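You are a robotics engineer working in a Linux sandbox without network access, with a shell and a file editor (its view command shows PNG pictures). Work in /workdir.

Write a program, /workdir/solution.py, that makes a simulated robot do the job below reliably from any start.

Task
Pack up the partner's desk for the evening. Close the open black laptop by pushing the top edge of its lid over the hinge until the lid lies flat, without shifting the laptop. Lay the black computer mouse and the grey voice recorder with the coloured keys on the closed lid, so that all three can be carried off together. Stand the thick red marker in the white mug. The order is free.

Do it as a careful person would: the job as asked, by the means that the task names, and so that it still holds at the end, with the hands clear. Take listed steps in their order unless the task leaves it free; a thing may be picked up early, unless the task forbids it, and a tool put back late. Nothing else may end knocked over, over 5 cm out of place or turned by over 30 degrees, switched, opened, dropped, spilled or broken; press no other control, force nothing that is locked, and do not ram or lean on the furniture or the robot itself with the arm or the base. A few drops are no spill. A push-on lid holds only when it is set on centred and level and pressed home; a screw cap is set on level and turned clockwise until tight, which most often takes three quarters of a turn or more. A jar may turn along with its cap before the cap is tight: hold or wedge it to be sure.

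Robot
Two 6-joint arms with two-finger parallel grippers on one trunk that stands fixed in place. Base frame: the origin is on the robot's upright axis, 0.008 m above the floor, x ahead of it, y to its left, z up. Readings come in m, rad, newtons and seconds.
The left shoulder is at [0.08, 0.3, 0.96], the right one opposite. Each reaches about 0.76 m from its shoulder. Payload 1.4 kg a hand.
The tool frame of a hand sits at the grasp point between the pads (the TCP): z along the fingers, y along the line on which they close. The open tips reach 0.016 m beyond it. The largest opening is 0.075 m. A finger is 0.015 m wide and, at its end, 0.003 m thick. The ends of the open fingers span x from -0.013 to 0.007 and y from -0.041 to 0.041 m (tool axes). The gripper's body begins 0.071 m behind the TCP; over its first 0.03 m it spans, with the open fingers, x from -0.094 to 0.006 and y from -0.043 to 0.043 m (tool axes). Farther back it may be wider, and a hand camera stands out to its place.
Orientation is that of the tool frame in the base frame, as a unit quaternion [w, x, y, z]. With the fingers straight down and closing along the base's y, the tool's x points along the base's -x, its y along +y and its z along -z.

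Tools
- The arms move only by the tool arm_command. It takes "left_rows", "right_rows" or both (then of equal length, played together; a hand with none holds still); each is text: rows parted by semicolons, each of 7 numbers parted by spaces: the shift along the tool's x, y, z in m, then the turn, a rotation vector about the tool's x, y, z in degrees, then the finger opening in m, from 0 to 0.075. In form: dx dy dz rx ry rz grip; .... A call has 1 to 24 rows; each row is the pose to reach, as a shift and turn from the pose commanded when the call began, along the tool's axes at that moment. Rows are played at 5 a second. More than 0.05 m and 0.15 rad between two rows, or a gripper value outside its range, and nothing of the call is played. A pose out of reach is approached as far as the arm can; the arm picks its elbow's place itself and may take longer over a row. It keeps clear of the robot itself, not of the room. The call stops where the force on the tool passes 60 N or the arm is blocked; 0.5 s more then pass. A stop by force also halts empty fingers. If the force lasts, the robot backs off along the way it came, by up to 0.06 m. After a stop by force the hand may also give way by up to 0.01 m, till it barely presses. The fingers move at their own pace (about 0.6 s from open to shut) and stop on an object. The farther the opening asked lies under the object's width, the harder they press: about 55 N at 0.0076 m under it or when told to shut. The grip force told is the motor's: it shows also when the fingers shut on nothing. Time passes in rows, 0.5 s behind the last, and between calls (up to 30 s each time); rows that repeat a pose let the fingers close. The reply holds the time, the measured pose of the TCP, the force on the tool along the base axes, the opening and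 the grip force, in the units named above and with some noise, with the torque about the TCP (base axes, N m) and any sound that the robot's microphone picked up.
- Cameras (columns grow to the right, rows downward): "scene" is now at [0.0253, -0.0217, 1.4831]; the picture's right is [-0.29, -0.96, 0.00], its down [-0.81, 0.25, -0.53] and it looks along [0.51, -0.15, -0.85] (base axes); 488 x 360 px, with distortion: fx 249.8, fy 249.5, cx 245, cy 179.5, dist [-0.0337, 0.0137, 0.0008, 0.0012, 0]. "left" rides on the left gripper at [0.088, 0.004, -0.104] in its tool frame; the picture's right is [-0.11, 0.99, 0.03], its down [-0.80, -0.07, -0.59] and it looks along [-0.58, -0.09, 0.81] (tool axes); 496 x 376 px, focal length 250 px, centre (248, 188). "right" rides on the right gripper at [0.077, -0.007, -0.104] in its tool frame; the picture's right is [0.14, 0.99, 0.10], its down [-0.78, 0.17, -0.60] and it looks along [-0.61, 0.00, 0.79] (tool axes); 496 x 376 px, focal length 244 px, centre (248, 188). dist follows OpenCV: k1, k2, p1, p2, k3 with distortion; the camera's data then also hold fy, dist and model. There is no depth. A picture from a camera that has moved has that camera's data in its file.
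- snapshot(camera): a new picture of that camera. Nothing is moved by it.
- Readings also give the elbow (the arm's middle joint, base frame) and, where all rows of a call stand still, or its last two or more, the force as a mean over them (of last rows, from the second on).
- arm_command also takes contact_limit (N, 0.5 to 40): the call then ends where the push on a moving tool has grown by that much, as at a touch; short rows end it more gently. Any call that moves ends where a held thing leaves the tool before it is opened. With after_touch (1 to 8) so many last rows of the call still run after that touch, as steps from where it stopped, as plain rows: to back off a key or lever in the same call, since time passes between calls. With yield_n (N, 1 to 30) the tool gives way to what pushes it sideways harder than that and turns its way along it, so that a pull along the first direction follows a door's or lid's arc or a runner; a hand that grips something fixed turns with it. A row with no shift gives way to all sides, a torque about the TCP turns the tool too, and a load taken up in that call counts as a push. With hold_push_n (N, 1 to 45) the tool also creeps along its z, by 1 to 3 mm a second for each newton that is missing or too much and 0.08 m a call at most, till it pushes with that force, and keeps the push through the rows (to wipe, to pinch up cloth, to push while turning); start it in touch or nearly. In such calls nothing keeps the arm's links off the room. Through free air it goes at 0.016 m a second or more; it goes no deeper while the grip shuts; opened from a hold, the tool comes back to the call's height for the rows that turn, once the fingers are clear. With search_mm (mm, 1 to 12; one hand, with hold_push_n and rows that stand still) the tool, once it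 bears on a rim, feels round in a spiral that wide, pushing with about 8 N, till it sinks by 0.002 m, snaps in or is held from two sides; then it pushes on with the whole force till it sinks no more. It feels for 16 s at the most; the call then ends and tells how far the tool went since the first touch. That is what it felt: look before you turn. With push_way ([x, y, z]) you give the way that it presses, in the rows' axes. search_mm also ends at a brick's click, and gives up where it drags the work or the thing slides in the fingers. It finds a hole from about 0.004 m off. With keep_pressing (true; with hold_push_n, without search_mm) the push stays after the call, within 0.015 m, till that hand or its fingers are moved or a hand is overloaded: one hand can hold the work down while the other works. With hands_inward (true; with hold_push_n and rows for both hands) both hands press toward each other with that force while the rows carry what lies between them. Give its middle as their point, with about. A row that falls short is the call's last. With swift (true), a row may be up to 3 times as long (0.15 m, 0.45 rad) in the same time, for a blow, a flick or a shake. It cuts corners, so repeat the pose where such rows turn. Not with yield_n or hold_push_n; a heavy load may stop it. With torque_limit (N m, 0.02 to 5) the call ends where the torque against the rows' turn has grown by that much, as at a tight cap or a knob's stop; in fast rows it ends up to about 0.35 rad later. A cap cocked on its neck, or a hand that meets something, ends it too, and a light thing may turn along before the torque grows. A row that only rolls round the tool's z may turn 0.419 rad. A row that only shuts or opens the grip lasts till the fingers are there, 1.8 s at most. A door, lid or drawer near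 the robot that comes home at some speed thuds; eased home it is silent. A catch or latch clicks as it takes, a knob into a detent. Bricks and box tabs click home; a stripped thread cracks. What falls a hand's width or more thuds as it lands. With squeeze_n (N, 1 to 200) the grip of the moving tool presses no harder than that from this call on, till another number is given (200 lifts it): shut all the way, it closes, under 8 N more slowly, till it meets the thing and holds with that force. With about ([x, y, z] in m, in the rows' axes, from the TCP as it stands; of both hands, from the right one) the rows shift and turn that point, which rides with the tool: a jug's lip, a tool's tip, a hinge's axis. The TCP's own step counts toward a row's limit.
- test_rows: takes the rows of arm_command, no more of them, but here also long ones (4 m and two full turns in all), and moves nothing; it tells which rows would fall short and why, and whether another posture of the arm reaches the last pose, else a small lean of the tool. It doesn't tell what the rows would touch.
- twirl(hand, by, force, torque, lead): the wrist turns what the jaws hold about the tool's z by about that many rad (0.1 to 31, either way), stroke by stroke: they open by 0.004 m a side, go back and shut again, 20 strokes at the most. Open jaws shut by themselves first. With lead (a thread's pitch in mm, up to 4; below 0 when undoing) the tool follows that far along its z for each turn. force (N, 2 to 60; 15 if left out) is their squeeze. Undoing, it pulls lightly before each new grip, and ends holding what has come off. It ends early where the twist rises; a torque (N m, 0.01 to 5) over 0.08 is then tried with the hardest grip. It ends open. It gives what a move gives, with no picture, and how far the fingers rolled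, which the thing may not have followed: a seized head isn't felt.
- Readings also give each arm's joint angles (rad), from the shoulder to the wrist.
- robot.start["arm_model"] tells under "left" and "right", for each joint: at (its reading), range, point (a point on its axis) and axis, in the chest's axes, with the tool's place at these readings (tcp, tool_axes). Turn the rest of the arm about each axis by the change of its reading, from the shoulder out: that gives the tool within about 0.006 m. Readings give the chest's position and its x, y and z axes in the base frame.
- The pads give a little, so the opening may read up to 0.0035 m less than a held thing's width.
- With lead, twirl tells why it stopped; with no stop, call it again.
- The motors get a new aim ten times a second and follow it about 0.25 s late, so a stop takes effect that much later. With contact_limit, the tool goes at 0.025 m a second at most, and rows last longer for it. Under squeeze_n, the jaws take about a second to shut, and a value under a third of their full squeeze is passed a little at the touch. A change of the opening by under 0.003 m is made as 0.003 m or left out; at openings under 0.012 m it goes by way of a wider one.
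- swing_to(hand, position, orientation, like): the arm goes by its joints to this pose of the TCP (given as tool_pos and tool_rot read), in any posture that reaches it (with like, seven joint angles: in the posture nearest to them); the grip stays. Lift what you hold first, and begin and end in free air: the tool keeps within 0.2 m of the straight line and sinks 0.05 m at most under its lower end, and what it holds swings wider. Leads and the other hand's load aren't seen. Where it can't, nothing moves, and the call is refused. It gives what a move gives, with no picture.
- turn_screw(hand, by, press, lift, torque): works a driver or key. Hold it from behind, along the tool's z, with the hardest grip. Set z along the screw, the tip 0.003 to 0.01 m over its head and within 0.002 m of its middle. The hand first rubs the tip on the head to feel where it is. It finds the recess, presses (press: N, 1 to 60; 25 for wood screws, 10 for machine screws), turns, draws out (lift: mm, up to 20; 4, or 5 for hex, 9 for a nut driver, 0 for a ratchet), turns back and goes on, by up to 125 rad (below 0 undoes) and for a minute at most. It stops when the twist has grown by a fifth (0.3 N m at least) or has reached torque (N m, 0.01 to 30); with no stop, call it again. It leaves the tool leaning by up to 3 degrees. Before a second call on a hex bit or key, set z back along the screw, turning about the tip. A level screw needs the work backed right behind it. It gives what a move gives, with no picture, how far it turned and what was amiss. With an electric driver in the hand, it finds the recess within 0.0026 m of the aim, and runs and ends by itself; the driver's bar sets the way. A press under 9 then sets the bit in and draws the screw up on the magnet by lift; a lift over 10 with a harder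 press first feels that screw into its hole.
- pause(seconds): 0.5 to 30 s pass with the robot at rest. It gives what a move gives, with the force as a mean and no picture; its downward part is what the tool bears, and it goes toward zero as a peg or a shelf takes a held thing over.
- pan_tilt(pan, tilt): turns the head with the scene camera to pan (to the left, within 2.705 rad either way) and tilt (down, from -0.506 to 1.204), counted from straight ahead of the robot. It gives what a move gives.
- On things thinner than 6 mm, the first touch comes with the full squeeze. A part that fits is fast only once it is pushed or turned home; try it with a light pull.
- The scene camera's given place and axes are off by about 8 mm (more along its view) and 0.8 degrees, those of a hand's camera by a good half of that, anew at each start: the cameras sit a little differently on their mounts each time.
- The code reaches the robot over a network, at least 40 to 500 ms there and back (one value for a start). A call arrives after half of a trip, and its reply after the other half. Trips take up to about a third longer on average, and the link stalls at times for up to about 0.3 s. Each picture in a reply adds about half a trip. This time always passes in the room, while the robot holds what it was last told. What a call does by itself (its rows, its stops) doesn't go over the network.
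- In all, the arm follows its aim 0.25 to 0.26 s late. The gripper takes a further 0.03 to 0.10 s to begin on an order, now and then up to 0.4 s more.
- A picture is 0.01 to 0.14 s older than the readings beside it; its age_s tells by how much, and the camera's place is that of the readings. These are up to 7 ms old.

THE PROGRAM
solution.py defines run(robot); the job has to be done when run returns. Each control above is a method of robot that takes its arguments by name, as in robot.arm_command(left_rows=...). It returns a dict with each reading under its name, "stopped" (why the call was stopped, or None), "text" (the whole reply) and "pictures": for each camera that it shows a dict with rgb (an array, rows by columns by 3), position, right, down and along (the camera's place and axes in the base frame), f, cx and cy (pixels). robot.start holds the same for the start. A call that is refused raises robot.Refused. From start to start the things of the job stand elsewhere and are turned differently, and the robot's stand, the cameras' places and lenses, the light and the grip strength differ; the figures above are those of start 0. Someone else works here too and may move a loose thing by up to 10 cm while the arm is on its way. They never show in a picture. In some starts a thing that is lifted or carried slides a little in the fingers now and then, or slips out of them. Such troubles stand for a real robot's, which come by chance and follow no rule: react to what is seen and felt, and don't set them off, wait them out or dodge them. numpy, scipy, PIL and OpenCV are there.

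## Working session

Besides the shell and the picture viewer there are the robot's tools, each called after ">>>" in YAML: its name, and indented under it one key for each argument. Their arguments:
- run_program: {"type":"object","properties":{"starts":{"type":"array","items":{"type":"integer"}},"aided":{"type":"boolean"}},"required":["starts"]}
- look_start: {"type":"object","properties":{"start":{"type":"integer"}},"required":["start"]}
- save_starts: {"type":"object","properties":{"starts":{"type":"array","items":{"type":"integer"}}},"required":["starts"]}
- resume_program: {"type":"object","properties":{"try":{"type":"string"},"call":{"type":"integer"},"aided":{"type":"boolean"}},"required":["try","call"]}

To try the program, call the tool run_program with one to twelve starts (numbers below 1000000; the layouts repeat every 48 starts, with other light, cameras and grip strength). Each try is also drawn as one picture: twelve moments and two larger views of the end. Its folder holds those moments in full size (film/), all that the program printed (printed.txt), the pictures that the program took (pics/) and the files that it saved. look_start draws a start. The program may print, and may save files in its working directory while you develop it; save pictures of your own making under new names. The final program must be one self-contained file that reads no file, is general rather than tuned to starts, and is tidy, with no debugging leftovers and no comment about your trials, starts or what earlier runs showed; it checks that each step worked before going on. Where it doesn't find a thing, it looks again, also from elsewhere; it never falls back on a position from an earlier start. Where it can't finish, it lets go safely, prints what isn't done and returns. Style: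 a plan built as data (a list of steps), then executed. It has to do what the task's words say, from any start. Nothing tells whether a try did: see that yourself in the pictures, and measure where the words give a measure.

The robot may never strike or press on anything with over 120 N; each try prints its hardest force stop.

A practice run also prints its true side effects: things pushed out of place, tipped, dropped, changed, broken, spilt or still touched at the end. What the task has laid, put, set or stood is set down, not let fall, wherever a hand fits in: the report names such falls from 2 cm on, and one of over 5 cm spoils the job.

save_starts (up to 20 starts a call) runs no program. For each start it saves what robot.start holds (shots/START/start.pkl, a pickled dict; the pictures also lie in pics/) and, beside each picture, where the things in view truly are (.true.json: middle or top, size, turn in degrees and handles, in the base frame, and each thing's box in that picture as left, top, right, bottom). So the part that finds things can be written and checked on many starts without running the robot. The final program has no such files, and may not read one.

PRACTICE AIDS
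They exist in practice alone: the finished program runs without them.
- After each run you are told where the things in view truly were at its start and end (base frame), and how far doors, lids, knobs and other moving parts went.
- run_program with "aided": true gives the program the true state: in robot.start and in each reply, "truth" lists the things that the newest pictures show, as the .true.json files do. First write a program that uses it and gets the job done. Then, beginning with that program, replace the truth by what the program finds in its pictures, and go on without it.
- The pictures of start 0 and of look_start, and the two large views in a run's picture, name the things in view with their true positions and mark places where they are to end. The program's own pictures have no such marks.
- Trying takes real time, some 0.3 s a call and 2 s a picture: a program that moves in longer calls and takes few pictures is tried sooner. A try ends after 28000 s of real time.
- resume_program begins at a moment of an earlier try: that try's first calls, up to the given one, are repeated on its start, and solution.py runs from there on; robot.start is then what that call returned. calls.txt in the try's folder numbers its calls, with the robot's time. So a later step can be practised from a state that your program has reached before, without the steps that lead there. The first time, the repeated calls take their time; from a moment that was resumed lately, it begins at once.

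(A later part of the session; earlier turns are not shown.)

>>> run_program:
  starts: [36,37,38,39,40,41,42,43,44,45,46,47]

```text
start 36: the program ran to its end; ended at 306 s after 245 calls; force stops 0; side effects: none; picture: runs/051_start36/film.png
truly, at the start (base frame, m): partner laptop lid middle [0.58, -0.213, 0.89], turned to 105.0 degrees (shut 0.0, open 105.0); computer mouse middle [0.492, 0.131, 0.772], turned 6.0 degrees; partner laptop middle [0.525, -0.07, 0.76], turned -159.0 degrees; voice recorder middle [0.375, 0.093, 0.763], turned -83.0 degrees; marker middle [0.357, 0.326, 0.761], turned -17.0 degrees; mug middle [0.518, 0.297, 0.8], turned 175.0 degrees; partner laptop power key middle [0.42, -0.214, 0.767], slid to -0.0 (shut 0.0, open 0.002); partner laptop print key middle [0.401, -0.164, 0.767], slid to -0.0 (shut 0.0, open 0.002); voice recorder record key middle [0.371, 0.092, 0.776], slid to -0.0 (shut 0.0, open 0.002); voice recorder stop key middle [0.349, 0.09, 0.776], slid to -0.0 (shut 0.0, open 0.002); voice recorder play key middle [0.328, 0.087, 0.776], slid to -0.0 (shut 0.0, open 0.002); summons sheet middle [0.684, 0.521, 0.753], its own corners [[0.514, 0.584, 0.753], [0.568, 0.382, 0.753], [0.855, 0.458, 0.753], [0.801, 0.661, 0.753]], 100% lying open; court diary middle [0.818, 0.21, 0.791], turned -65.0 degrees
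truly, at the end (base frame, m): partner laptop lid middle [0.525, -0.069, 0.774], turned to -0.0 degrees (shut 0.0, open 105.0); computer mouse middle [0.424, -0.084, 0.796], turned 17.0 degrees; partner laptop middle [0.525, -0.07, 0.76], turned -159.0 degrees; voice recorder middle [0.583, -0.069, 0.788], turned -74.0 degrees; marker middle [0.539, 0.302, 0.828], turned -21.0 degrees; mug middle [0.521, 0.295, 0.8], turned 175.0 degrees
truly, parts that move: partner laptop lid turns from 0 (shut) to 105 (open) degrees: 105 at the start, -0 to 105 on the way, -0 at the end; partner laptop power key slides from 0 (shut) to 2 (open) mm: -0 at the start, -0 to -0 on the way, -0 at the end; partner laptop print key slides from 0 (shut) to 2 (open) mm: -0 at the start, -0 to -0 on the way, -0 at the end; voice recorder record key slides from 0 (shut) to 2 (open) mm: -0 at the start, -0 to -0 on the way, -0 at the end; voice recorder stop key slides from 0 (shut) to 2 (open) mm: -0 at the start, -0 to -0 on the way, -0 at the end; voice recorder play key slides from 0 (shut) to 2 (open) mm: -0 at the start, -0 to -0 on the way, -0 at the end
The desk is packed up.

start 37: the program ran to its end; ended at 455 s after 342 calls; force stops 0; side effects: none; picture: runs/051_start37/film.png
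truly, at the start (base frame, m): partner laptop lid middle [0.668, -0.266, 0.888], turned to 105.0 degrees (shut 0.0, open 105.0); computer mouse middle [0.607, 0.19, 0.769], turned 103.0 degrees; partner laptop middle [0.54, -0.181, 0.758], turned -124.0 degrees; voice recorder middle [0.459, 0.125, 0.762], turned -86.0 degrees; marker middle [0.437, 0.26, 0.76], turned 135.0 degrees; mug middle [0.534, 0.4, 0.798], turned -15.0 degrees; partner laptop print key middle [0.494, -0.33, 0.765], slid to -0.0 (shut 0.0, open 0.002); partner laptop power key middle [0.539, -0.359, 0.765], slid to -0.0 (shut 0.0, open 0.002); voice recorder play key middle [0.411, 0.121, 0.774], slid to -0.0 (shut 0.0, open 0.002); voice recorder stop key middle [0.433, 0.123, 0.774], slid to -0.0 (shut 0.0, open 0.002); voice recorder record key middle [0.455, 0.124, 0.774], slid to -0.0 (shut 0.0, open 0.002); summons sheet middle [0.754, 0.534, 0.751], its own corners [[0.589, 0.611, 0.751], [0.626, 0.404, 0.751], [0.919, 0.457, 0.751], [0.882, 0.663, 0.751]], 100% lying open
truly, at the end (base frame, m): partner laptop lid middle [0.54, -0.18, 0.772], turned to -0.0 degrees (shut 0.0, open 105.0); computer mouse middle [0.485, -0.172, 0.793], turned 53.0 degrees; partner laptop middle [0.54, -0.181, 0.758], turned -124.0 degrees; voice recorder middle [0.581, -0.111, 0.786], turned -128.0 degrees; marker middle [0.538, 0.408, 0.827], turned 76.0 degrees; mug middle [0.538, 0.401, 0.798], turned -16.0 degrees
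truly, parts that move: partner laptop lid turns from 0 (shut) to 105 (open) degrees: 105 at the start, -0 to 105.1 on the way, -0 at the end; partner laptop print key slides from 0 (shut) to 2 (open) mm: -0 at the start, -0 to -0 on the way, -0 at the end; partner laptop power key slides from 0 (shut) to 2 (open) mm: -0 at the start, -0 to -0 on the way, -0 at the end; voice recorder play key slides from 0 (shut) to 2 (open) mm: -0 at the start, -0 to -0 on the way, -0 at the end; voice recorder stop key slides from 0 (shut) to 2 (open) mm: -0 at the start, -0 to -0 on the way, -0 at the end; voice recorder record key slides from 0 (shut) to 2 (open) mm: -0 at the start, -0 to -0 on the way, -0 at the end
Setback: stopped in row 6 (right hand): the held thing left the tool; the commanded pose is now the measured one
The desk is packed up.

start 38: the program ran to its end; ended at 523 s after 365 calls; force stops 0; side effects: none; picture: runs/051_start38/film.png
truly, at the start (base frame, m): partner laptop lid middle [0.521, -0.259, 0.881], turned to 105.0 degrees (shut 0.0, open 105.0); computer mouse middle [0.598, 0.086, 0.763], turned 102.0 degrees; partner laptop middle [0.51, -0.106, 0.751], turned -176.0 degrees; voice recorder middle [0.439, 0.101, 0.754], turned 110.0 degrees; marker middle [0.393, 0.234, 0.752], turned 52.0 degrees; mug middle [0.522, 0.277, 0.791], turned 147.0 degrees; partner laptop power key middle [0.368, -0.214, 0.758], slid to -0.0 (shut 0.0, open 0.002); voice recorder stop key middle [0.463, 0.11, 0.767], slid to -0.0 (shut 0.0, open 0.002); voice recorder play key middle [0.484, 0.118, 0.767], slid to -0.0 (shut 0.0, open 0.002); voice recorder record key middle [0.443, 0.102, 0.767], slid to -0.0 (shut 0.0, open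 0.002); partner laptop print key middle [0.364, -0.161, 0.758], slid to -0.0 (shut 0.0, open 0.002); summons sheet middle [0.71, 0.476, 0.744], its own corners [[0.546, 0.553, 0.744], [0.583, 0.346, 0.744], [0.875, 0.399, 0.744], [0.838, 0.605, 0.744]], 100% lying open; court diary middle [0.798, 0.21, 0.785], turned -78.0 degrees
truly, at the end (base frame, m): partner laptop lid middle [0.51, -0.106, 0.765], turned to -0.0 degrees (shut 0.0, open 105.0); computer mouse middle [0.428, -0.136, 0.787], turned 3.0 degrees; partner laptop middle [0.51, -0.107, 0.751], turned -176.0 degrees; voice recorder middle [0.407, 0.068, 0.754], turned 88.0 degrees; marker middle [0.539, 0.255, 0.813], turned 76.0 degrees; mug middle [0.526, 0.275, 0.791], turned 148.0 degrees
truly, parts that move: partner laptop lid turns from 0 (shut) to 105 (open) degrees: 105 at the start, -0 to 105 on the way, -0 at the end; partner laptop power key slides from 0 (shut) to 2 (open) mm: -0 at the start, -0 to -0 on the way, -0 at the end; voice recorder stop key slides from 0 (shut) to 2 (open) mm: -0 at the start, -0 to -0 on the way, -0 at the end; voice recorder play key slides from 0 (shut) to 2 (open) mm: -0 at the start, -0 to -0 on the way, -0 at the end; voice recorder record key slides from 0 (shut) to 2 (open) mm: -0 at the start, -0 to 2.5 on the way, -0 at the end; partner laptop print key slides from 0 (shut) to 2 (open) mm: -0 at the start, -0 to -0 on the way, -0 at the end
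Setback: the recorder is no longer where it was seen
Setback: the recorder is no longer where it was seen
Setback: the recorder is no longer where it was seen
Setback: the fingers did not come down on the recorder as meant
Setback: the marker is no longer where it was seen
Setback: the recorder is no longer where it was seen
Setback: the recorder is no longer where it was seen
Setback: the recorder is no longer where it was seen
Setback: the recorder is no longer where it was seen
Not done: lay the voice recorder on the lid

start 39: the program ran to its end; ended at 412 s after 305 calls; force stops 0; side effects: none; picture: runs/051_start39/film.png
truly, at the start (base frame, m): partner laptop lid middle [0.655, -0.247, 0.879], turned to 105.0 degrees (shut 0.0, open 105.0); computer mouse middle [0.589, 0.116, 0.759], turned 90.0 degrees; partner laptop middle [0.503, -0.231, 0.749], turned -96.0 degrees; voice recorder middle [0.437, 0.113, 0.752], turned 89.0 degrees; marker middle [0.451, 0.189, 0.75], turned 179.0 degrees; mug middle [0.482, 0.314, 0.789], turned -174.0 degrees; partner laptop print key middle [0.531, -0.384, 0.756], slid to -0.0 (shut 0.0, open 0.002); voice recorder record key middle [0.441, 0.113, 0.765], slid to -0.0 (shut 0.0, open 0.002); voice recorder stop key middle [0.463, 0.113, 0.765], slid to -0.0 (shut 0.0, open 0.002); voice recorder play key middle [0.485, 0.113, 0.765], slid to -0.0 (shut 0.0, open 0.002); summons sheet middle [0.681, 0.518, 0.742], its own corners [[0.513, 0.586, 0.742], [0.561, 0.382, 0.742], [0.85, 0.45, 0.742], [0.801, 0.655, 0.741]], 100% lying open; court diary middle [0.786, 0.258, 0.781], turned -75.0 degrees; paper stack middle [0.816, 0.26, 0.755], turned -75.0 degrees
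truly, at the end (base frame, m): partner laptop lid middle [0.502, -0.23, 0.763], turned to -0.0 degrees (shut 0.0, open 105.0); computer mouse middle [0.522, -0.294, 0.784], turned 179.0 degrees; partner laptop middle [0.503, -0.231, 0.749], turned -96.0 degrees; voice recorder middle [0.506, -0.14, 0.777], turned 84.0 degrees; marker middle [0.51, 0.326, 0.817], turned -64.0 degrees; mug middle [0.482, 0.314, 0.789], turned -174.0 degrees; voice recorder record key middle [0.51, -0.141, 0.79], slid to -0.0 (shut 0.0, open 0.002)
truly, parts that move: partner laptop lid turns from 0 (shut) to 105 (open) degrees: 105 at the start, 0 to 105.8 on the way, -0 at the end; partner laptop print key slides from 0 (shut) to 2 (open) mm: -0 at the start, -0 to -0 on the way, -0 at the end; voice recorder record key slides from 0 (shut) to 2 (open) mm: -0 at the start, -0 to -0 on the way, -0 at the end; voice recorder stop key slides from 0 (shut) to 2 (open) mm: -0 at the start, -0 to -0 on the way, -0 at the end; voice recorder play key slides from 0 (shut) to 2 (open) mm: -0 at the start, -0 to -0 on the way, -0 at the end; partner laptop power key slides from 0 (shut) to 2 (open) mm: -0 at the start, -0 to -0 on the way, -0 at the end
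The desk is packed up.

start 40: the program ran to its end; ended at 454 s after 329 calls; force stops 0; side effects: none; picture: runs/051_start40/film.png
truly, at the start (base frame, m): partner laptop lid middle [0.645, -0.312, 0.879], turned to 105.0 degrees (shut 0.0, open 105.0); computer mouse middle [0.612, 0.142, 0.761], turned -162.0 degrees; partner laptop middle [0.524, -0.218, 0.749], turned -128.0 degrees; voice recorder middle [0.422, 0.115, 0.753], turned -65.0 degrees; marker middle [0.4, 0.252, 0.751], turned -6.0 degrees; mug middle [0.565, 0.292, 0.789], turned 153.0 degrees; partner laptop print key middle [0.467, -0.363, 0.756], slid to -0.0 (shut 0.0, open 0.002); voice recorder record key middle [0.418, 0.113, 0.765], slid to -0.0 (shut 0.0, open 0.002); voice recorder stop key middle [0.398, 0.103, 0.765], slid to -0.0 (shut 0.0, open 0.002); voice recorder play key middle [0.378, 0.094, 0.765], slid to -0.0 (shut 0.0, open 0.002); summons sheet middle [0.774, 0.482, 0.742], its own corners [[0.611, 0.564, 0.742], [0.642, 0.357, 0.742], [0.936, 0.4, 0.742], [0.905, 0.608, 0.742]], 100% lying open
truly, at the end (base frame, m): partner laptop lid middle [0.524, -0.218, 0.763], turned to -0.0 degrees (shut 0.0, open 105.0); computer mouse middle [0.493, -0.261, 0.786], turned 21.0 degrees; partner laptop middle [0.524, -0.218, 0.749], turned -128.0 degrees; voice recorder middle [0.569, -0.163, 0.777], turned -124.0 degrees; marker middle [0.576, 0.285, 0.818], turned -179.0 degrees; mug middle [0.567, 0.292, 0.789], turned 152.0 degrees
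truly, parts that move: partner laptop lid turns from 0 (shut) to 105 (open) degrees: 105 at the start, -0 to 107.2 on the way, -0 at the end; partner laptop print key slides from 0 (shut) to 2 (open) mm: -0 at the start, -0 to -0 on the way, -0 at the end; voice recorder record key slides from 0 (shut) to 2 (open) mm: -0 at the start, -0 to -0 on the way, -0 at the end; voice recorder stop key slides from 0 (shut) to 2 (open) mm: -0 at the start, -0 to -0 on the way, -0 at the end; voice recorder play key slides from 0 (shut) to 2 (open) mm: -0 at the start, -0 to -0 on the way, -0 at the end
The desk is packed up.

start 41: the program ran to its end; ended at 388 s after 294 calls; force stops 0; side effects: none; picture: runs/051_start41/film.png
truly, at the start (base frame, m): partner laptop lid middle [0.555, -0.223, 0.88], turned to 105.0 degrees (shut 0.0, open 105.0); computer mouse middle [0.56, 0.19, 0.763], turned -145.0 degrees; partner laptop middle [0.568, -0.071, 0.75], turned 175.0 degrees; voice recorder middle [0.407, 0.12, 0.754], turned -87.0 degrees; marker middle [0.404, 0.234, 0.752], turned 159.0 degrees; mug middle [0.542, 0.303, 0.79], turned -177.0 degrees; voice recorder record key middle [0.403, 0.12, 0.766], slid to -0.0 (shut 0.0, open 0.002); voice recorder stop key middle [0.381, 0.119, 0.766], slid to -0.0 (shut 0.0, open 0.002); voice recorder play key middle [0.359, 0.118, 0.766], slid to -0.0 (shut 0.0, open 0.002); partner laptop power key middle [0.411, -0.154, 0.757], slid to -0.0 (shut 0.0, open 0.002); partner laptop print key middle [0.415, -0.101, 0.757], slid to -0.0 (shut 0.0, open 0.002); summons sheet middle [0.769, 0.503, 0.743], its own corners [[0.607, 0.585, 0.743], [0.638, 0.377, 0.743], [0.932, 0.422, 0.743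], [0.9, 0.629, 0.743]], 100% lying open
truly, at the end (base frame, m): partner laptop lid middle [0.568, -0.07, 0.764], turned to -0.0 degrees (shut 0.0, open 105.0); computer mouse middle [0.466, -0.068, 0.787], turned -179.0 degrees; partner laptop middle [0.568, -0.071, 0.75], turned 175.0 degrees; voice recorder middle [0.592, -0.077, 0.778], turned -7.0 degrees; marker middle [0.567, 0.314, 0.812], turned -118.0 degrees; mug middle [0.546, 0.303, 0.79], turned -176.0 degrees
truly, parts that move: partner laptop lid turns from 0 (shut) to 105 (open) degrees: 105 at the start, -0 to 105 on the way, -0 at the end; voice recorder record key slides from 0 (shut) to 2 (open) mm: -0 at the start, -0 to -0 on the way, -0 at the end; voice recorder stop key slides from 0 (shut) to 2 (open) mm: -0 at the start, -0 to -0 on the way, -0 at the end; voice recorder play key slides from 0 (shut) to 2 (open) mm: -0 at the start, -0 to -0 on the way, -0 at the end; partner laptop power key slides from 0 (shut) to 2 (open) mm: -0 at the start, -0 to -0 on the way, -0 at the end; partner laptop print key slides from 0 (shut) to 2 (open) mm: -0 at the start, -0 to -0 on the way, -0 at the end
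Setback: the mouse is no longer where it was seen
The desk is packed up.

start 42: the program ran to its end; ended at 447 s after 343 calls; force stops 0; side effects: none; picture: runs/051_start42/film.png
truly, at the start (base frame, m): partner laptop lid middle [0.628, -0.265, 0.891], turned to 105.0 degrees (shut 0.0, open 105.0); computer mouse middle [0.645, 0.036, 0.773], turned 78.0 degrees; partner laptop middle [0.48, -0.225, 0.761], turned -105.0 degrees; voice recorder middle [0.469, 0.108, 0.765], turned -98.0 degrees; marker middle [0.441, 0.245, 0.763], turned 71.0 degrees; mug middle [0.596, 0.252, 0.801], turned -136.0 degrees; partner laptop print key middle [0.483, -0.38, 0.768], slid to -0.0 (shut 0.0, open 0.002); voice recorder play key middle [0.422, 0.114, 0.778], slid to -0.0 (shut 0.0, open 0.002); voice recorder stop key middle [0.443, 0.111, 0.778], slid to -0.0 (shut 0.0, open 0.002); voice recorder record key middle [0.465, 0.108, 0.778], slid to -0.0 (shut 0.0, open 0.002)
truly, at the end (base frame, m): partner laptop lid middle [0.479, -0.224, 0.775], turned to -0.0 degrees (shut 0.0, open 105.0); computer mouse middle [0.465, -0.23, 0.797], turned 61.0 degrees; partner laptop middle [0.48, -0.225, 0.761], turned -105.0 degrees; voice recorder middle [0.508, -0.117, 0.789], turned -111.0 degrees; marker middle [0.609, 0.249, 0.825], turned -44.0 degrees; mug middle [0.596, 0.252, 0.801], turned -136.0 degrees
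truly, parts that move: partner laptop lid turns from 0 (shut) to 105 (open) degrees: 105 at the start, -0 to 105 on the way, -0 at the end; partner laptop print key slides from 0 (shut) to 2 (open) mm: -0 at the start, -0 to -0 on the way, -0 at the end; voice recorder play key slides from 0 (shut) to 2 (open) mm: -0 at the start, -0 to -0 on the way, -0 at the end; voice recorder stop key slides from 0 (shut) to 2 (open) mm: -0 at the start, -0 to -0 on the way, -0 at the end; voice recorder record key slides from 0 (shut) to 2 (open) mm: -0 at the start, -0 to -0 on the way, -0 at the end; partner laptop power key slides from 0 (shut) to 2 (open) mm: -0 at the start, -0 to -0 on the way, -0 at the end
The desk is packed up.

start 43: the program ran to its end; ended at 489 s after 373 calls; force stops 0; side effects: none; picture: runs/051_start43/film.png
truly, at the start (base frame, m): partner laptop lid middle [0.707, -0.341, 0.886], turned to 105.0 degrees (shut 0.0, open 105.0); computer mouse middle [0.607, 0.023, 0.768], turned 69.0 degrees; partner laptop middle [0.575, -0.265, 0.756], turned -120.0 degrees; voice recorder middle [0.441, 0.109, 0.76], turned 97.0 degrees; marker middle [0.43, 0.229, 0.758], turned -108.0 degrees; mug middle [0.531, 0.248, 0.796], turned 91.0 degrees; voice recorder record key middle [0.445, 0.109, 0.773], slid to -0.0 (shut 0.0, open 0.002); voice recorder stop key middle [0.467, 0.112, 0.773], slid to -0.0 (shut 0.0, open 0.002); voice recorder play key middle [0.489, 0.115, 0.773], slid to -0.0 (shut 0.0, open 0.002)
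truly, at the end (base frame, m): partner laptop lid middle [0.574, -0.265, 0.77], turned to -0.0 degrees (shut 0.0, open 105.0); computer mouse middle [0.605, -0.219, 0.793], turned 104.0 degrees; partner laptop middle [0.575, -0.265, 0.756], turned -120.0 degrees; voice recorder middle [0.521, -0.349, 0.784], turned 57.0 degrees; marker middle [0.542, 0.221, 0.818], turned -76.0 degrees; mug middle [0.537, 0.248, 0.796], turned 92.0 degrees; voice recorder record key middle [0.524, -0.352, 0.797], slid to -0.0 (shut 0.0, open 0.002); voice recorder stop key middle [0.543, -0.363, 0.797], slid to -0.0 (shut 0.0, open 0.002); voice recorder play key middle [0.561, -0.375, 0.797], slid to -0.0 (shut 0.0, open 0.002)
truly, parts that move: partner laptop lid turns from 0 (shut) to 105 (open) degrees: 105 at the start, -0 to 105 on the way, -0 at the end; voice recorder record key slides from 0 (shut) to 2 (open) mm: -0 at the start, -0 to -0 on the way, -0 at the end; voice recorder stop key slides from 0 (shut) to 2 (open) mm: -0 at the start, -0 to -0 on the way, -0 at the end; voice recorder play key slides from 0 (shut) to 2 (open) mm: -0 at the start, -0 to -0 on the way, -0 at the end; partner laptop print key slides from 0 (shut) to 2 (open) mm: -0 at the start, -0 to -0 on the way, -0 at the end
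Setback: stopped in row 3 (right hand): the held thing left the tool; the commanded pose is now the measured one
Setback: stopped in row 5 (right hand): the held thing left the tool; the commanded pose is now the measured one
The desk is packed up.

start 44: the program ran to its end; ended at 397 s after 282 calls; force stops 0; side effects: none; picture: runs/051_start44/film.png
truly, at the start (base frame, m): partner laptop lid middle [0.608, -0.306, 0.887], turned to 105.0 degrees (shut 0.0, open 105.0); computer mouse middle [0.558, 0.036, 0.769], turned 96.0 degrees; partner laptop middle [0.467, -0.246, 0.757], turned -113.0 degrees; voice recorder middle [0.391, 0.068, 0.761], turned 89.0 degrees; marker middle [0.503, 0.204, 0.759], turned 83.0 degrees; mug middle [0.6, 0.17, 0.797], turned 38.0 degrees; partner laptop print key middle [0.448, -0.401, 0.764], slid to -0.0 (shut 0.0, open 0.002); partner laptop power key middle [0.498, -0.422, 0.764], slid to -0.0 (shut 0.0, open 0.002); voice recorder record key middle [0.395, 0.068, 0.773], slid to -0.0 (shut 0.0, open 0.002); voice recorder stop key middle [0.417, 0.067, 0.773], slid to -0.0 (shut 0.0, open 0.002); voice recorder play key middle [0.439, 0.067, 0.773], slid to -0.0 (shut 0.0, open 0.002); costs sheet middle [0.781, -0.262, 0.75], its own corners [[0.831, -0.187, 0.75], [0.726, -0.19, 0.75], [0.731, -0.338, 0.75], [0.836, -0.334, 0.75]], 100% lying open; summons sheet middle [0.791, 0.39, 0.75], its own corners [[0.639, 0.491, 0.75], [0.646, 0.281, 0.75], [0.943, 0.29, 0.75], [0.936, 0.5, 0.75]], 100% lying open
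truly, at the end (base frame, m): partner laptop lid middle [0.466, -0.246, 0.771], turned to -0.0 degrees (shut 0.0, open 105.0); computer mouse middle [0.445, -0.302, 0.793], turned 25.0 degrees; partner laptop middle [0.467, -0.246, 0.757], turned -113.0 degrees; voice recorder middle [0.506, -0.165, 0.785], turned 68.0 degrees; marker middle [0.608, 0.151, 0.825], turned -49.0 degrees; mug middle [0.602, 0.169, 0.797], turned 38.0 degrees; voice recorder record key middle [0.51, -0.167, 0.798], slid to -0.0 (shut 0.0, open 0.002)
truly, parts that move: partner laptop lid turns from 0 (shut) to 105 (open) degrees: 105 at the start, -0 to 105.1 on the way, -0 at the end; partner laptop print key slides from 0 (shut) to 2 (open) mm: -0 at the start, -0 to -0 on the way, -0 at the end; partner laptop power key slides from 0 (shut) to 2 (open) mm: -0 at the start, -0 to -0 on the way, -0 at the end; voice recorder record key slides from 0 (shut) to 2 (open) mm: -0 at the start, -0 to -0 on the way, -0 at the end; voice recorder stop key slides from 0 (shut) to 2 (open) mm: -0 at the start, -0 to -0 on the way, -0 at the end; voice recorder play key slides from 0 (shut) to 2 (open) mm: -0 at the start, -0 to -0 on the way, -0 at the end
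The desk is packed up.

start 45: the program ran to its end; ended at 381 s after 334 calls; force stops 0; side effects: none; picture: runs/051_start45/film.png
truly, at the start (base frame, m): partner laptop lid middle [0.539, -0.214, 0.886], turned to 105.0 degrees (shut 0.0, open 105.0); computer mouse middle [0.605, 0.126, 0.769], turned 174.0 degrees; partner laptop middle [0.548, -0.061, 0.756], turned 177.0 degrees; voice recorder middle [0.477, 0.157, 0.76], turned 86.0 degrees; marker middle [0.451, 0.364, 0.758], turned -27.0 degrees; mug middle [0.607, 0.278, 0.796], turned 82.0 degrees; partner laptop power key middle [0.393, -0.149, 0.763], slid to -0.0 (shut 0.0, open 0.002); voice recorder record key middle [0.481, 0.157, 0.773], slid to -0.0 (shut 0.0, open 0.002); voice recorder stop key middle [0.503, 0.155, 0.773], slid to -0.0 (shut 0.0, open 0.002); voice recorder play key middle [0.525, 0.154, 0.773], slid to -0.0 (shut 0.0, open 0.002); partner laptop print key middle [0.396, -0.096, 0.763], slid to -0.0 (shut 0.0, open 0.002); summons sheet middle [0.744, 0.521, 0.749], its own corners [[0.579, 0.597, 0.75], [0.617, 0.391, 0.75], [0.909, 0.444, 0.749], [0.871, 0.651, 0.749]], 100% lying open
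truly, at the end (base frame, m): partner laptop lid middle [0.548, -0.06, 0.77], turned to -0.0 degrees (shut 0.0, open 105.0); computer mouse middle [0.581, -0.038, 0.793], turned -124.0 degrees; partner laptop middle [0.548, -0.061, 0.756], turned 177.0 degrees; voice recorder middle [0.451, -0.046, 0.784], turned -2.0 degrees; marker middle [0.604, 0.279, 0.823], turned -87.0 degrees; mug middle [0.607, 0.278, 0.796], turned 82.0 degrees
truly, parts that move: partner laptop lid turns from 0 (shut) to 105 (open) degrees: 105 at the start, -0 to 105 on the way, -0 at the end; partner laptop power key slides from 0 (shut) to 2 (open) mm: -0 at the start, -0 to -0 on the way, -0 at the end; voice recorder record key slides from 0 (shut) to 2 (open) mm: -0 at the start, -0 to -0 on the way, -0 at the end; voice recorder stop key slides from 0 (shut) to 2 (open) mm: -0 at the start, -0 to -0 on the way, -0 at the end; voice recorder play key slides from 0 (shut) to 2 (open) mm: -0 at the start, -0 to -0 on the way, -0 at the end; partner laptop print key slides from 0 (shut) to 2 (open) mm: -0 at the start, -0 to -0 on the way, -0 at the end
Setback: stopped in row 1 (left hand): the held thing left the tool; the commanded pose is now the measured one
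The desk is packed up.

start 46: the program ran to its end; ended at 338 s after 249 calls; force stops 0; side effects: none; picture: runs/051_start46/film.png
truly, at the start (base frame, m): partner laptop lid middle [0.622, -0.232, 0.895], turned to 105.0 degrees (shut 0.0, open 105.0); computer mouse middle [0.682, 0.142, 0.775], turned -177.0 degrees; partner laptop middle [0.588, -0.083, 0.765], turned -167.0 degrees; voice recorder middle [0.517, 0.104, 0.768], turned 78.0 degrees; marker middle [0.47, 0.295, 0.766], turned 140.0 degrees; mug middle [0.597, 0.296, 0.805], turned 72.0 degrees; partner laptop power key middle [0.464, -0.211, 0.771], slid to -0.0 (shut 0.0, open 0.002); partner laptop print key middle [0.452, -0.159, 0.771], slid to -0.0 (shut 0.0, open 0.002); voice recorder record key middle [0.521, 0.103, 0.781], slid to -0.0 (shut 0.0, open 0.002); voice recorder stop key middle [0.542, 0.098, 0.781], slid to -0.0 (shut 0.0, open 0.002); voice recorder play key middle [0.564, 0.093, 0.781], slid to -0.0 (shut 0.0, open 0.002); summons sheet middle [0.774, 0.5, 0.757], its own corners [[0.608, 0.574, 0.758], [0.649, 0.368, 0.758], [0.94, 0.425, 0.758], [0.9, 0.631, 0.757]], 100% lying open
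truly, at the end (base frame, m): partner laptop lid middle [0.588, -0.082, 0.779], turned to -0.0 degrees (shut 0.0, open 105.0); computer mouse middle [0.483, -0.069, 0.799], turned 103.0 degrees; partner laptop middle [0.588, -0.083, 0.765], turned -167.0 degrees; voice recorder middle [0.646, -0.079, 0.793], turned 147.0 degrees; marker middle [0.598, 0.281, 0.833], turned 142.0 degrees; mug middle [0.599, 0.294, 0.805], turned 72.0 degrees
truly, parts that move: partner laptop lid turns from 0 (shut) to 105 (open) degrees: 105 at the start, -0 to 105 on the way, -0 at the end; partner laptop power key slides from 0 (shut) to 2 (open) mm: -0 at the start, -0 to -0 on the way, -0 at the end; partner laptop print key slides from 0 (shut) to 2 (open) mm: -0 at the start, -0 to -0 on the way, -0 at the end; voice recorder record key slides from 0 (shut) to 2 (open) mm: -0 at the start, -0 to -0 on the way, -0 at the end; voice recorder stop key slides from 0 (shut) to 2 (open) mm: -0 at the start, -0 to -0 on the way, -0 at the end; voice recorder play key slides from 0 (shut) to 2 (open) mm: -0 at the start, -0 to -0 on the way, -0 at the end
Setback: the mouse is no longer where it was seen
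The desk is packed up.

start 47: the program ran to its end; ended at 414 s after 283 calls; force stops 0; side effects: none; picture: runs/051_start47/film.png
truly, at the start (base frame, m): partner laptop lid middle [0.597, -0.266, 0.881], turned to 105.0 degrees (shut 0.0, open 105.0); computer mouse middle [0.549, 0.132, 0.762], turned 79.0 degrees; partner laptop middle [0.456, -0.208, 0.751], turned -112.0 degrees; voice recorder middle [0.363, 0.138, 0.754], turned 82.0 degrees; marker middle [0.345, 0.318, 0.752], turned 143.0 degrees; mug middle [0.558, 0.245, 0.791], turned 151.0 degrees; partner laptop print key middle [0.44, -0.363, 0.757], slid to -0.0 (shut 0.0, open 0.002); partner laptop power key middle [0.489, -0.383, 0.757], slid to -0.0 (shut 0.0, open 0.002); voice recorder record key middle [0.367, 0.138, 0.767], slid to -0.0 (shut 0.0, open 0.002); voice recorder stop key middle [0.389, 0.135, 0.767], slid to -0.0 (shut 0.0, open 0.002); voice recorder play key middle [0.41, 0.132, 0.767], slid to -0.0 (shut 0.0, open 0.002); summons sheet middle [0.707, 0.478, 0.744], its own corners [[0.545, 0.56, 0.744], [0.575, 0.353, 0.744], [0.869, 0.396, 0.744], [0.838, 0.604, 0.743]], 100% lying open; costs sheet middle [0.772, -0.171, 0.744], its own corners [[0.813, -0.09, 0.743], [0.709, -0.106, 0.743], [0.73, -0.252, 0.743], [0.834, -0.237, 0.743]], 100% lying open; court diary middle [0.797, 0.198, 0.782], turned -88.0 degrees
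truly, at the end (base frame, m): partner laptop lid middle [0.455, -0.207, 0.765], turned to -0.0 degrees (shut 0.0, open 105.0); computer mouse middle [0.485, -0.141, 0.786], turned 37.0 degrees; partner laptop middle [0.456, -0.208, 0.751], turned -112.0 degrees; voice recorder middle [0.427, -0.251, 0.779], turned -111.0 degrees; marker middle [0.564, 0.232, 0.819], turned -152.0 degrees; mug middle [0.558, 0.245, 0.791], turned 151.0 degrees; voice recorder play key middle [0.382, -0.234, 0.791], slid to -0.0 (shut 0.0, open 0.002); voice recorder stop key middle [0.403, -0.242, 0.791], slid to -0.0 (shut 0.0, open 0.002); voice recorder record key middle [0.424, -0.249, 0.791], slid to -0.0 (shut 0.0, open 0.002)
truly, parts that move: partner laptop lid turns from 0 (shut) to 105 (open) degrees: 105 at the start, -0 to 105 on the way, -0 at the end; partner laptop print key slides from 0 (shut) to 2 (open) mm: -0 at the start, -0 to -0 on the way, -0 at the end; partner laptop power key slides from 0 (shut) to 2 (open) mm: -0 at the start, -0 to -0 on the way, -0 at the end; voice recorder record key slides from 0 (shut) to 2 (open) mm: -0 at the start, -0 to -0 on the way, -0 at the end; voice recorder stop key slides from 0 (shut) to 2 (open) mm: -0 at the start, -0 to -0 on the way, -0 at the end; voice recorder play key slides from 0 (shut) to 2 (open) mm: -0 at the start, -0 to -0 on the way, -0 at the end
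The desk is packed up.
```

```bash
cd /workdir/runs/051_start38 && ls pics/*.png | xargs -n1 basename | tr '\n' ' '; python3 -c "
from PIL import Image, ImageDraw
import glob
fs=sorted(glob.glob('pics/*.png'))
fs=[f for f in fs if int(f[5:8])>140][:16]
W=Image.new('RGB',(496*4,376*4))
for i,f in enumerate(fs):
    m=Image.open(f).convert('RGB'); ImageDraw.Draw(m).text((5,5),f,fill=(255,255,0)); W.paste(m,(496*(i%4),376*(i//4)))
W.save('/tmp/m38.png')"
```

```text
000_left.png 000_right.png 000_scene.png 007_scene.png 011_left.png 021_scene.png 030_right.png 040_scene.png 044_scene.png 099_scene.png 139_scene.png 145_right.png 148_scene.png 154_right.png 157_scene.png 166_left.png 168_left.png 171_left.png 197_scene.png 202_right.png 206_scene.png 211_right.png 213_right.png 216_right.png 225_scene.png 229_left.png 231_left.png 233_left.png 260_scene.png 264_left.png 268_scene.png 272_left.png 274_left.png 279_left.png 296_scene.png 324_scene.png 329_right.png 332_scene.png 337_right.png 339_right.png 342_scene.png 347_left.png 350_left.png 353_left.png 377_scene.png 379_scene.png 384_right.png 388_scene.png 393_right.png 395_right.png 397_right.png 400_scene.png 
```

View /tmp/m38.png

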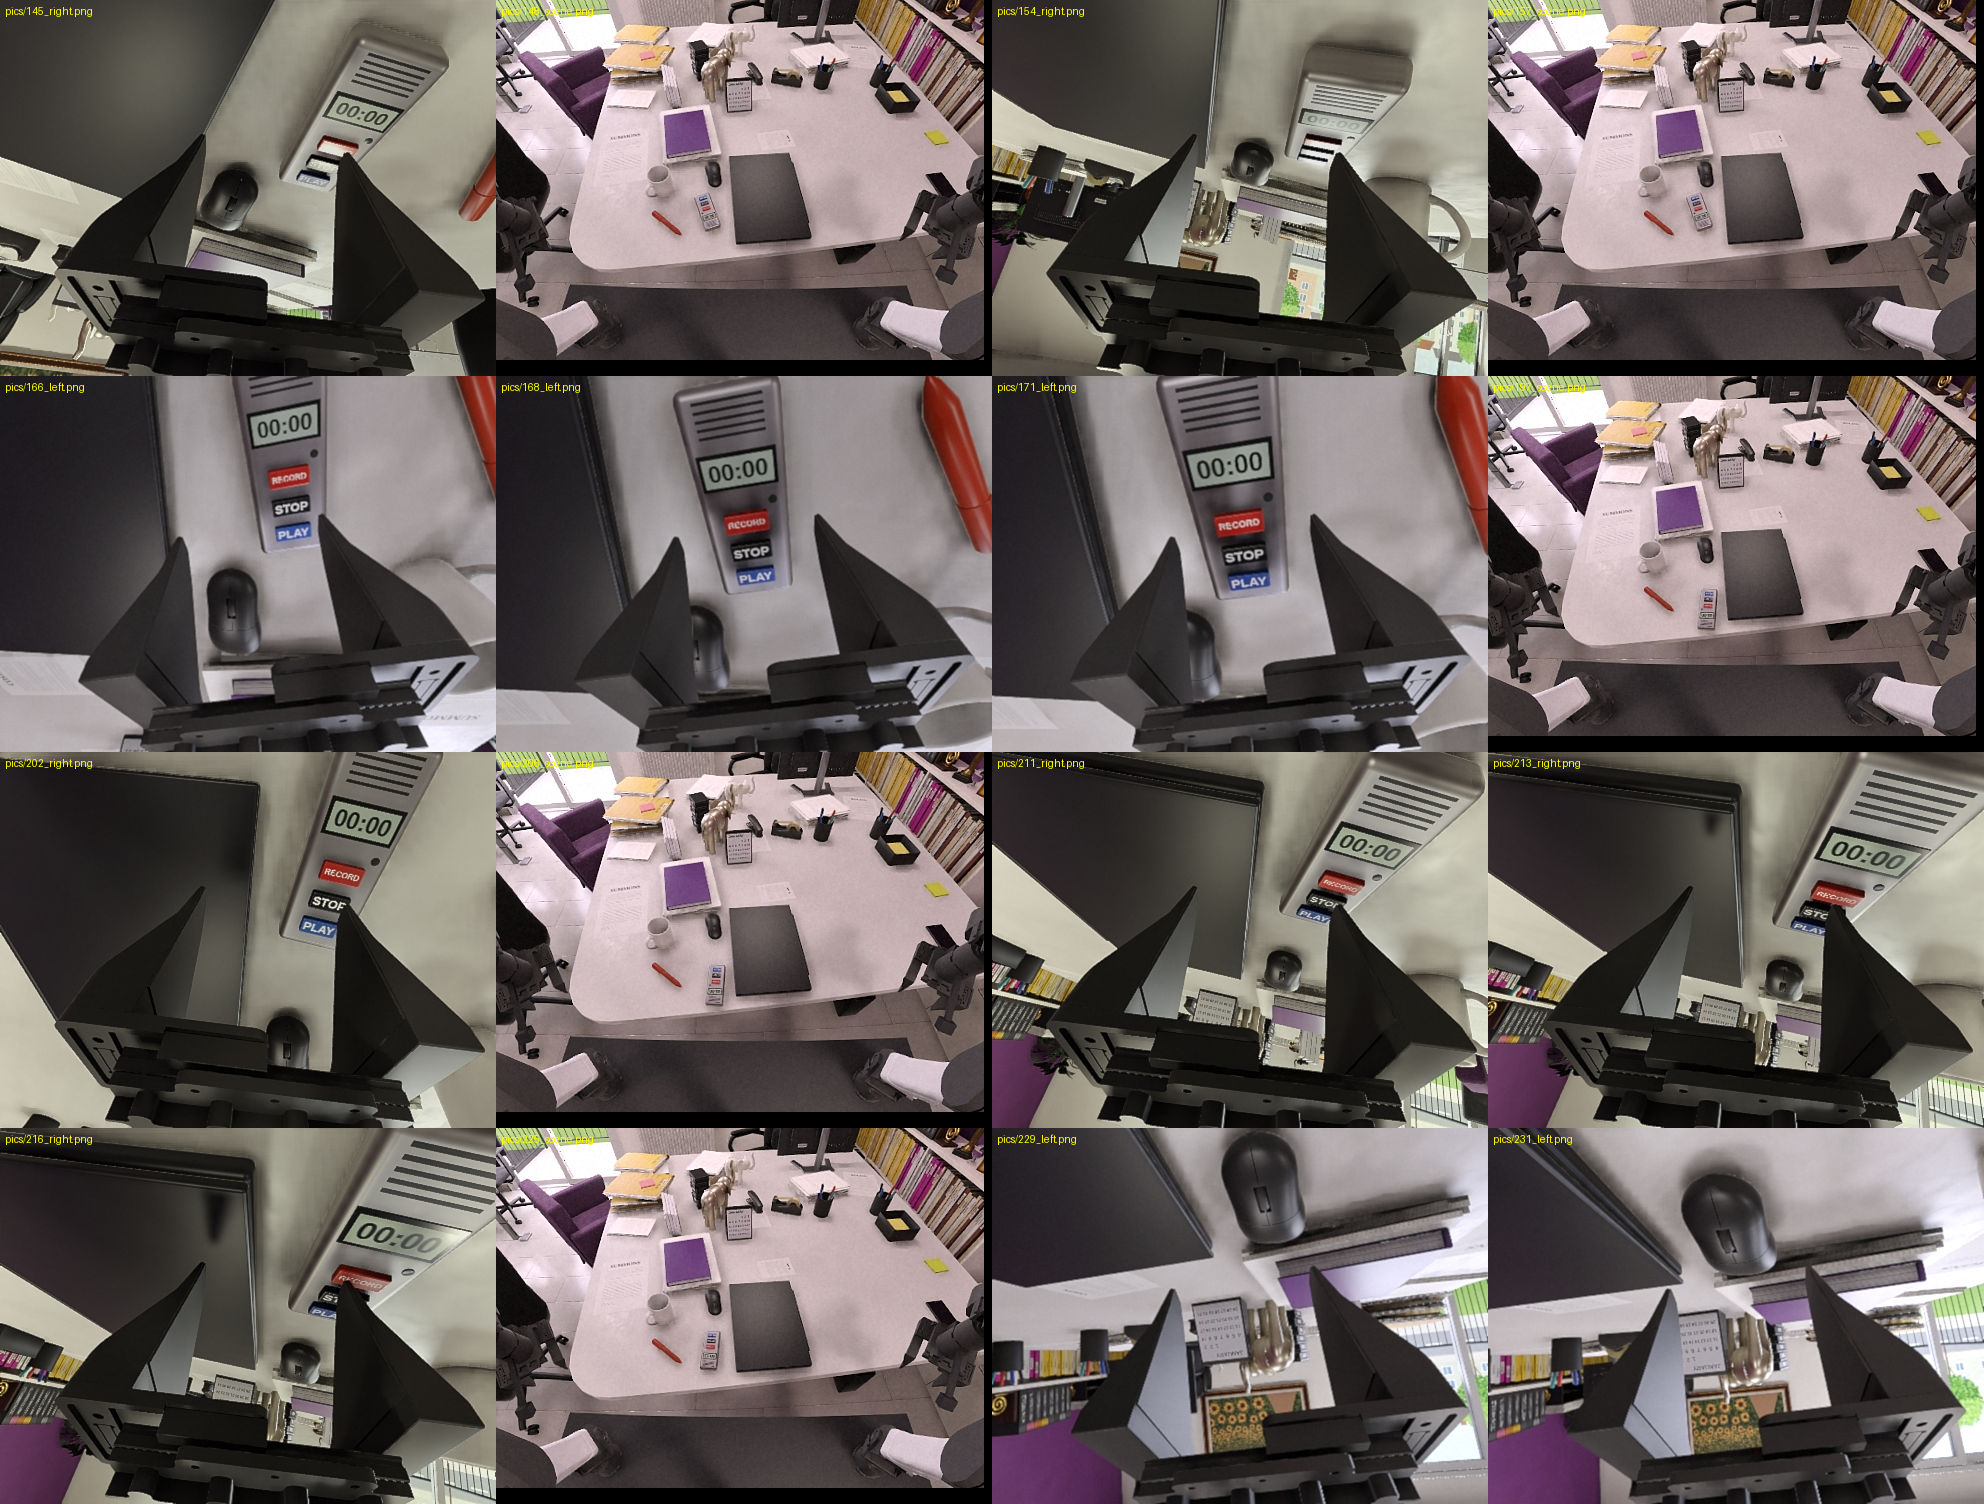

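```bash
cd /workdir/dev && cat build.py; ls; python3 build.py dev; sed -n '/^def run(robot)/,$p' ../solution.py | sed -n 10,120p | cut -c1-200
```

```text
import glob,sys,re
mode=sys.argv[1] if len(sys.argv)>1 else 'dev'
src=''.join(open(f).read() for f in sorted(glob.glob('/workdir/dev/parts/*.py')))
if mode=='final':
    src=''.join(l for l in src.splitlines(True) if not l.strip().startswith('DEBUG('))
    open('/workdir/solution.py','w').write(src)
else:
    src+=open('/workdir/dev/tail.py').read()
    open('/workdir/dev/sol.py','w').write(src)
    for extra in sys.argv[2:]: src+=open(extra).read()
    open('/workdir/solution.py','w').write(src)
aims.py
blocked.py
build.py
collect.py
common.py
data
dbg.sh
e1.py
e2.py
e3.py
e4.py
e5.py
e6.py
e7.py
e8.py
ed.py
endm.py
exp1.py
exp2.py
exp_drag.py
exp_fric.py
exp_fric2.py
exp_fric3.py
exp_nip.py
eyes_truth.py
feas.py
feas_lid.py
final_051.py
fl2.py
force.py
holdlog.py
kin.py
lap3.pkl
lap_stat.pkl
lap_stat.py
lap_stat2.py
lap_stat3.py
lidlog.py
lidsum.sh
ll2.py
nohold.py
only_lid.py
ov.py
ov2.py
parts
parts_bak_033
parts_bak_040
parts_bak_045
parts_bak_047
parts_bak_050
parts_old
pushes.sh
sh1.py
shape.py
sol.py
stiff.py
t1.py
t2.py
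t3.py
t32.py
t4.py
tail.py
trk.py
truth.py
tug_map.py
vdata.py
vt1.py
vt10.py
vt11.py
vt2.py
vt3.py
vt4.py
vt5.py
vt6.py
vt7.py
vt8.py
vt9.py


def DEBUG(*a):
    if a[0] is None: return
    print('  #', *[np.round(x, 4) if isinstance(x, (float, np.ndarray)) else x for x in a])


TRUTH = {}


def NOTE(view, thing, seen):
    import os
    if os.path.exists('vdata.py'): return
    im = np.ascontiguousarray(LAST['rgb']).copy()
    for t, col in ((thing, (0, 120, 255)), (seen, (0, 255, 0))):
        for parts in t.patches().values():
            for p in parts: cv2.polylines(im, [cv2.convexHull(np.int32(view.project(p) * 16))], True, col, 1, cv2.LINE_AA, 4)
    cv2.imwrite('fit_%03d_%s.jpg' % (LAST['call'], thing.name), im[..., ::-1])


LAST = {}


def REPORT(world):
    if 'partner laptop' not in TRUTH or 'partner laptop lid' not in TRUTH:
        return ' '.join('%s(%d,%d,%d|%d)' % (n[:3], *np.round(t.foot * 1000), t.yaw / DEG) for n, t in {**({'laptop': world.laptop} if world.laptop else {}), **world.things}.items()) + (' a%.1f' % (wo
    w, out = true_world(TRUTH), []
    if world.laptop:
        out.append('L(%d,%d,%d|%.0f a%.1f/%.1f)' % (*np.round((world.laptop.foot - w.laptop.foot) * 1000), wrap(world.laptop.yaw - w.laptop.yaw) / DEG, world.laptop.angle / DEG, w.laptop.angle / DEG))
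    for n, t in world.things.items():
        if n in w.things:
            out.append('%s(%d,%d,%d|%.0f)' % (n[:3], *np.round((t.foot - w.things[n].foot) * 1000), wrap(t.yaw - w.things[n].yaw, np.pi * (1 + (n == 'mug'))) / DEG))
    return ' '.join(out) + ' unseen %s' % world.unseen * bool(world.unseen)


_run = run


def run(robot):
    import pickle, traceback
    for c in ('left', 'right', 'scene'):
        if c not in robot.start['pictures']: robot.start['pictures'][c] = robot.snapshot(camera=c)['pictures'][c]
    log = [('start', {}, robot.start)]
    TRUTH.clear()
    TRUTH.update({t['name']: t for t in robot.start.get('truth', [])})

    class Logged:
        Refused, start = robot.Refused, robot.start

        def __getattr__(self, name):
            def call(**kw):
                reply = getattr(robot, name)(**kw)
                log.append((name, kw, reply))
                TRUTH.update({t['name']: t for t in reply.get('truth', [])})
                extra = [l for l in reply['text'].splitlines() if not l.startswith(('left_', 'right_', 'left joints', 'right joints', 'chest', 'head', 'time', 'taken', 'truth', 'stops so'))]
                if name == 'snapshot': LAST.update(rgb=reply['pictures'][kw['camera']]['rgb'], call=len(log) - 1); DEBUG('   snap', len(log) - 1, kw['camera'])
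                elif extra and name != 'test_rows': DEBUG('call', len(log) - 1, extra)
                return reply
            return call
    import io, contextlib, sys
    buf = io.StringIO()
    try:
        with contextlib.redirect_stdout(buf):
            try:
                _run(Logged())
            except Exception:
                print(traceback.format_exc()[-900:])
    finally:
        open('debug.txt', 'w').write(buf.getvalue())
        print(''.join(l for l in buf.getvalue().splitlines(True) if not l.startswith('  #')), end='')
        pickle.dump(log, open('log.pkl', 'wb'))


def true_world(T):
    desk = T['mug']['foot_top_z'][0] if 'mug' in T else T['partner laptop']['foot_top_z'][0]
    w = World(desk)
    t = T['partner laptop']
    w.laptop = Laptop(np.array([*t['centre'][:2], desk]), (t['yaw'] - 90) * DEG, T['partner laptop lid']['now'] * DEG)
    for n, k in [('mouse', 'computer mouse'), ('recorder', 'voice recorder'), ('marker', 'marker'), ('mug', 'mug')]:
        if k not in T: continue
        t = T[k]; foot = np.array([*t['centre'][:2], t['foot_top_z'][0]]); yaw = t['yaw'] * DEG; size = np.array(SIZES[n])
        if n in ('mouse', 'recorder'): yaw += np.pi / 2; size = np.array(t['size'])[[1, 0, 2]]
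        if n == 'mug': foot = foot - 0.019 * heading(yaw)
        w.things[n] = Thing(n, foot, yaw, size)
    return w
```

>>> run_program:
  starts: [38]
  aided: true

```text
start 38: the program ran to its end; ended at 375 s after 280 calls; force stops 0; side effects: none; picture: runs/052_start38/film.png
truly, at the start (base frame, m): partner laptop lid middle [0.521, -0.259, 0.881], turned to 105.0 degrees (shut 0.0, open 105.0); computer mouse middle [0.598, 0.086, 0.763], turned 102.0 degrees; partner laptop middle [0.51, -0.106, 0.751], turned -176.0 degrees; voice recorder middle [0.439, 0.101, 0.754], turned 110.0 degrees; marker middle [0.393, 0.234, 0.752], turned 52.0 degrees; mug middle [0.522, 0.277, 0.791], turned 147.0 degrees; partner laptop power key middle [0.368, -0.214, 0.758], slid to -0.0 (shut 0.0, open 0.002); voice recorder stop key middle [0.463, 0.11, 0.767], slid to -0.0 (shut 0.0, open 0.002); voice recorder play key middle [0.484, 0.118, 0.767], slid to -0.0 (shut 0.0, open 0.002); voice recorder record key middle [0.443, 0.102, 0.767], slid to -0.0 (shut 0.0, open 0.002); partner laptop print key middle [0.364, -0.161, 0.758], slid to -0.0 (shut 0.0, open 0.002); summons sheet middle [0.71, 0.476, 0.744], its own corners [[0.546, 0.553, 0.744], [0.583, 0.346, 0.744], [0.875, 0.399, 0.744], [0.838, 0.605, 0.744]], 100% lying open; court diary middle [0.798, 0.21, 0.785], turned -78.0 degrees
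truly, at the end (base frame, m): partner laptop lid middle [0.51, -0.105, 0.765], turned to -0.0 degrees (shut 0.0, open 105.0); computer mouse middle [0.572, -0.103, 0.787], turned 78.0 degrees; partner laptop middle [0.51, -0.106, 0.751], turned -176.0 degrees; voice recorder middle [0.428, -0.141, 0.779], turned 2.0 degrees; marker middle [0.537, 0.255, 0.813], turned 60.0 degrees; mug middle [0.525, 0.274, 0.791], turned 148.0 degrees; voice recorder play key middle [0.43, -0.189, 0.792], slid to -0.0 (shut 0.0, open 0.002); voice recorder stop key middle [0.429, -0.167, 0.792], slid to -0.0 (shut 0.0, open 0.002); voice recorder record key middle [0.428, -0.145, 0.792], slid to -0.0 (shut 0.0, open 0.002)
truly, parts that move: partner laptop lid turns from 0 (shut) to 105 (open) degrees: 105 at the start, -0 to 105 on the way, -0 at the end; partner laptop power key slides from 0 (shut) to 2 (open) mm: -0 at the start, -0 to -0 on the way, -0 at the end; voice recorder stop key slides from 0 (shut) to 2 (open) mm: -0 at the start, -0 to -0 on the way, -0 at the end; voice recorder play key slides from 0 (shut) to 2 (open) mm: -0 at the start, -0 to -0 on the way, -0 at the end; voice recorder record key slides from 0 (shut) to 2 (open) mm: -0 at the start, -0 to -0 on the way, -0 at the end; partner laptop print key slides from 0 (shut) to 2 (open) mm: -0 at the start, -0 to -0 on the way, -0 at the end
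Setback: the recorder is no longer where it was seen
Setback: the marker is no longer where it was seen
The desk is packed up.
```

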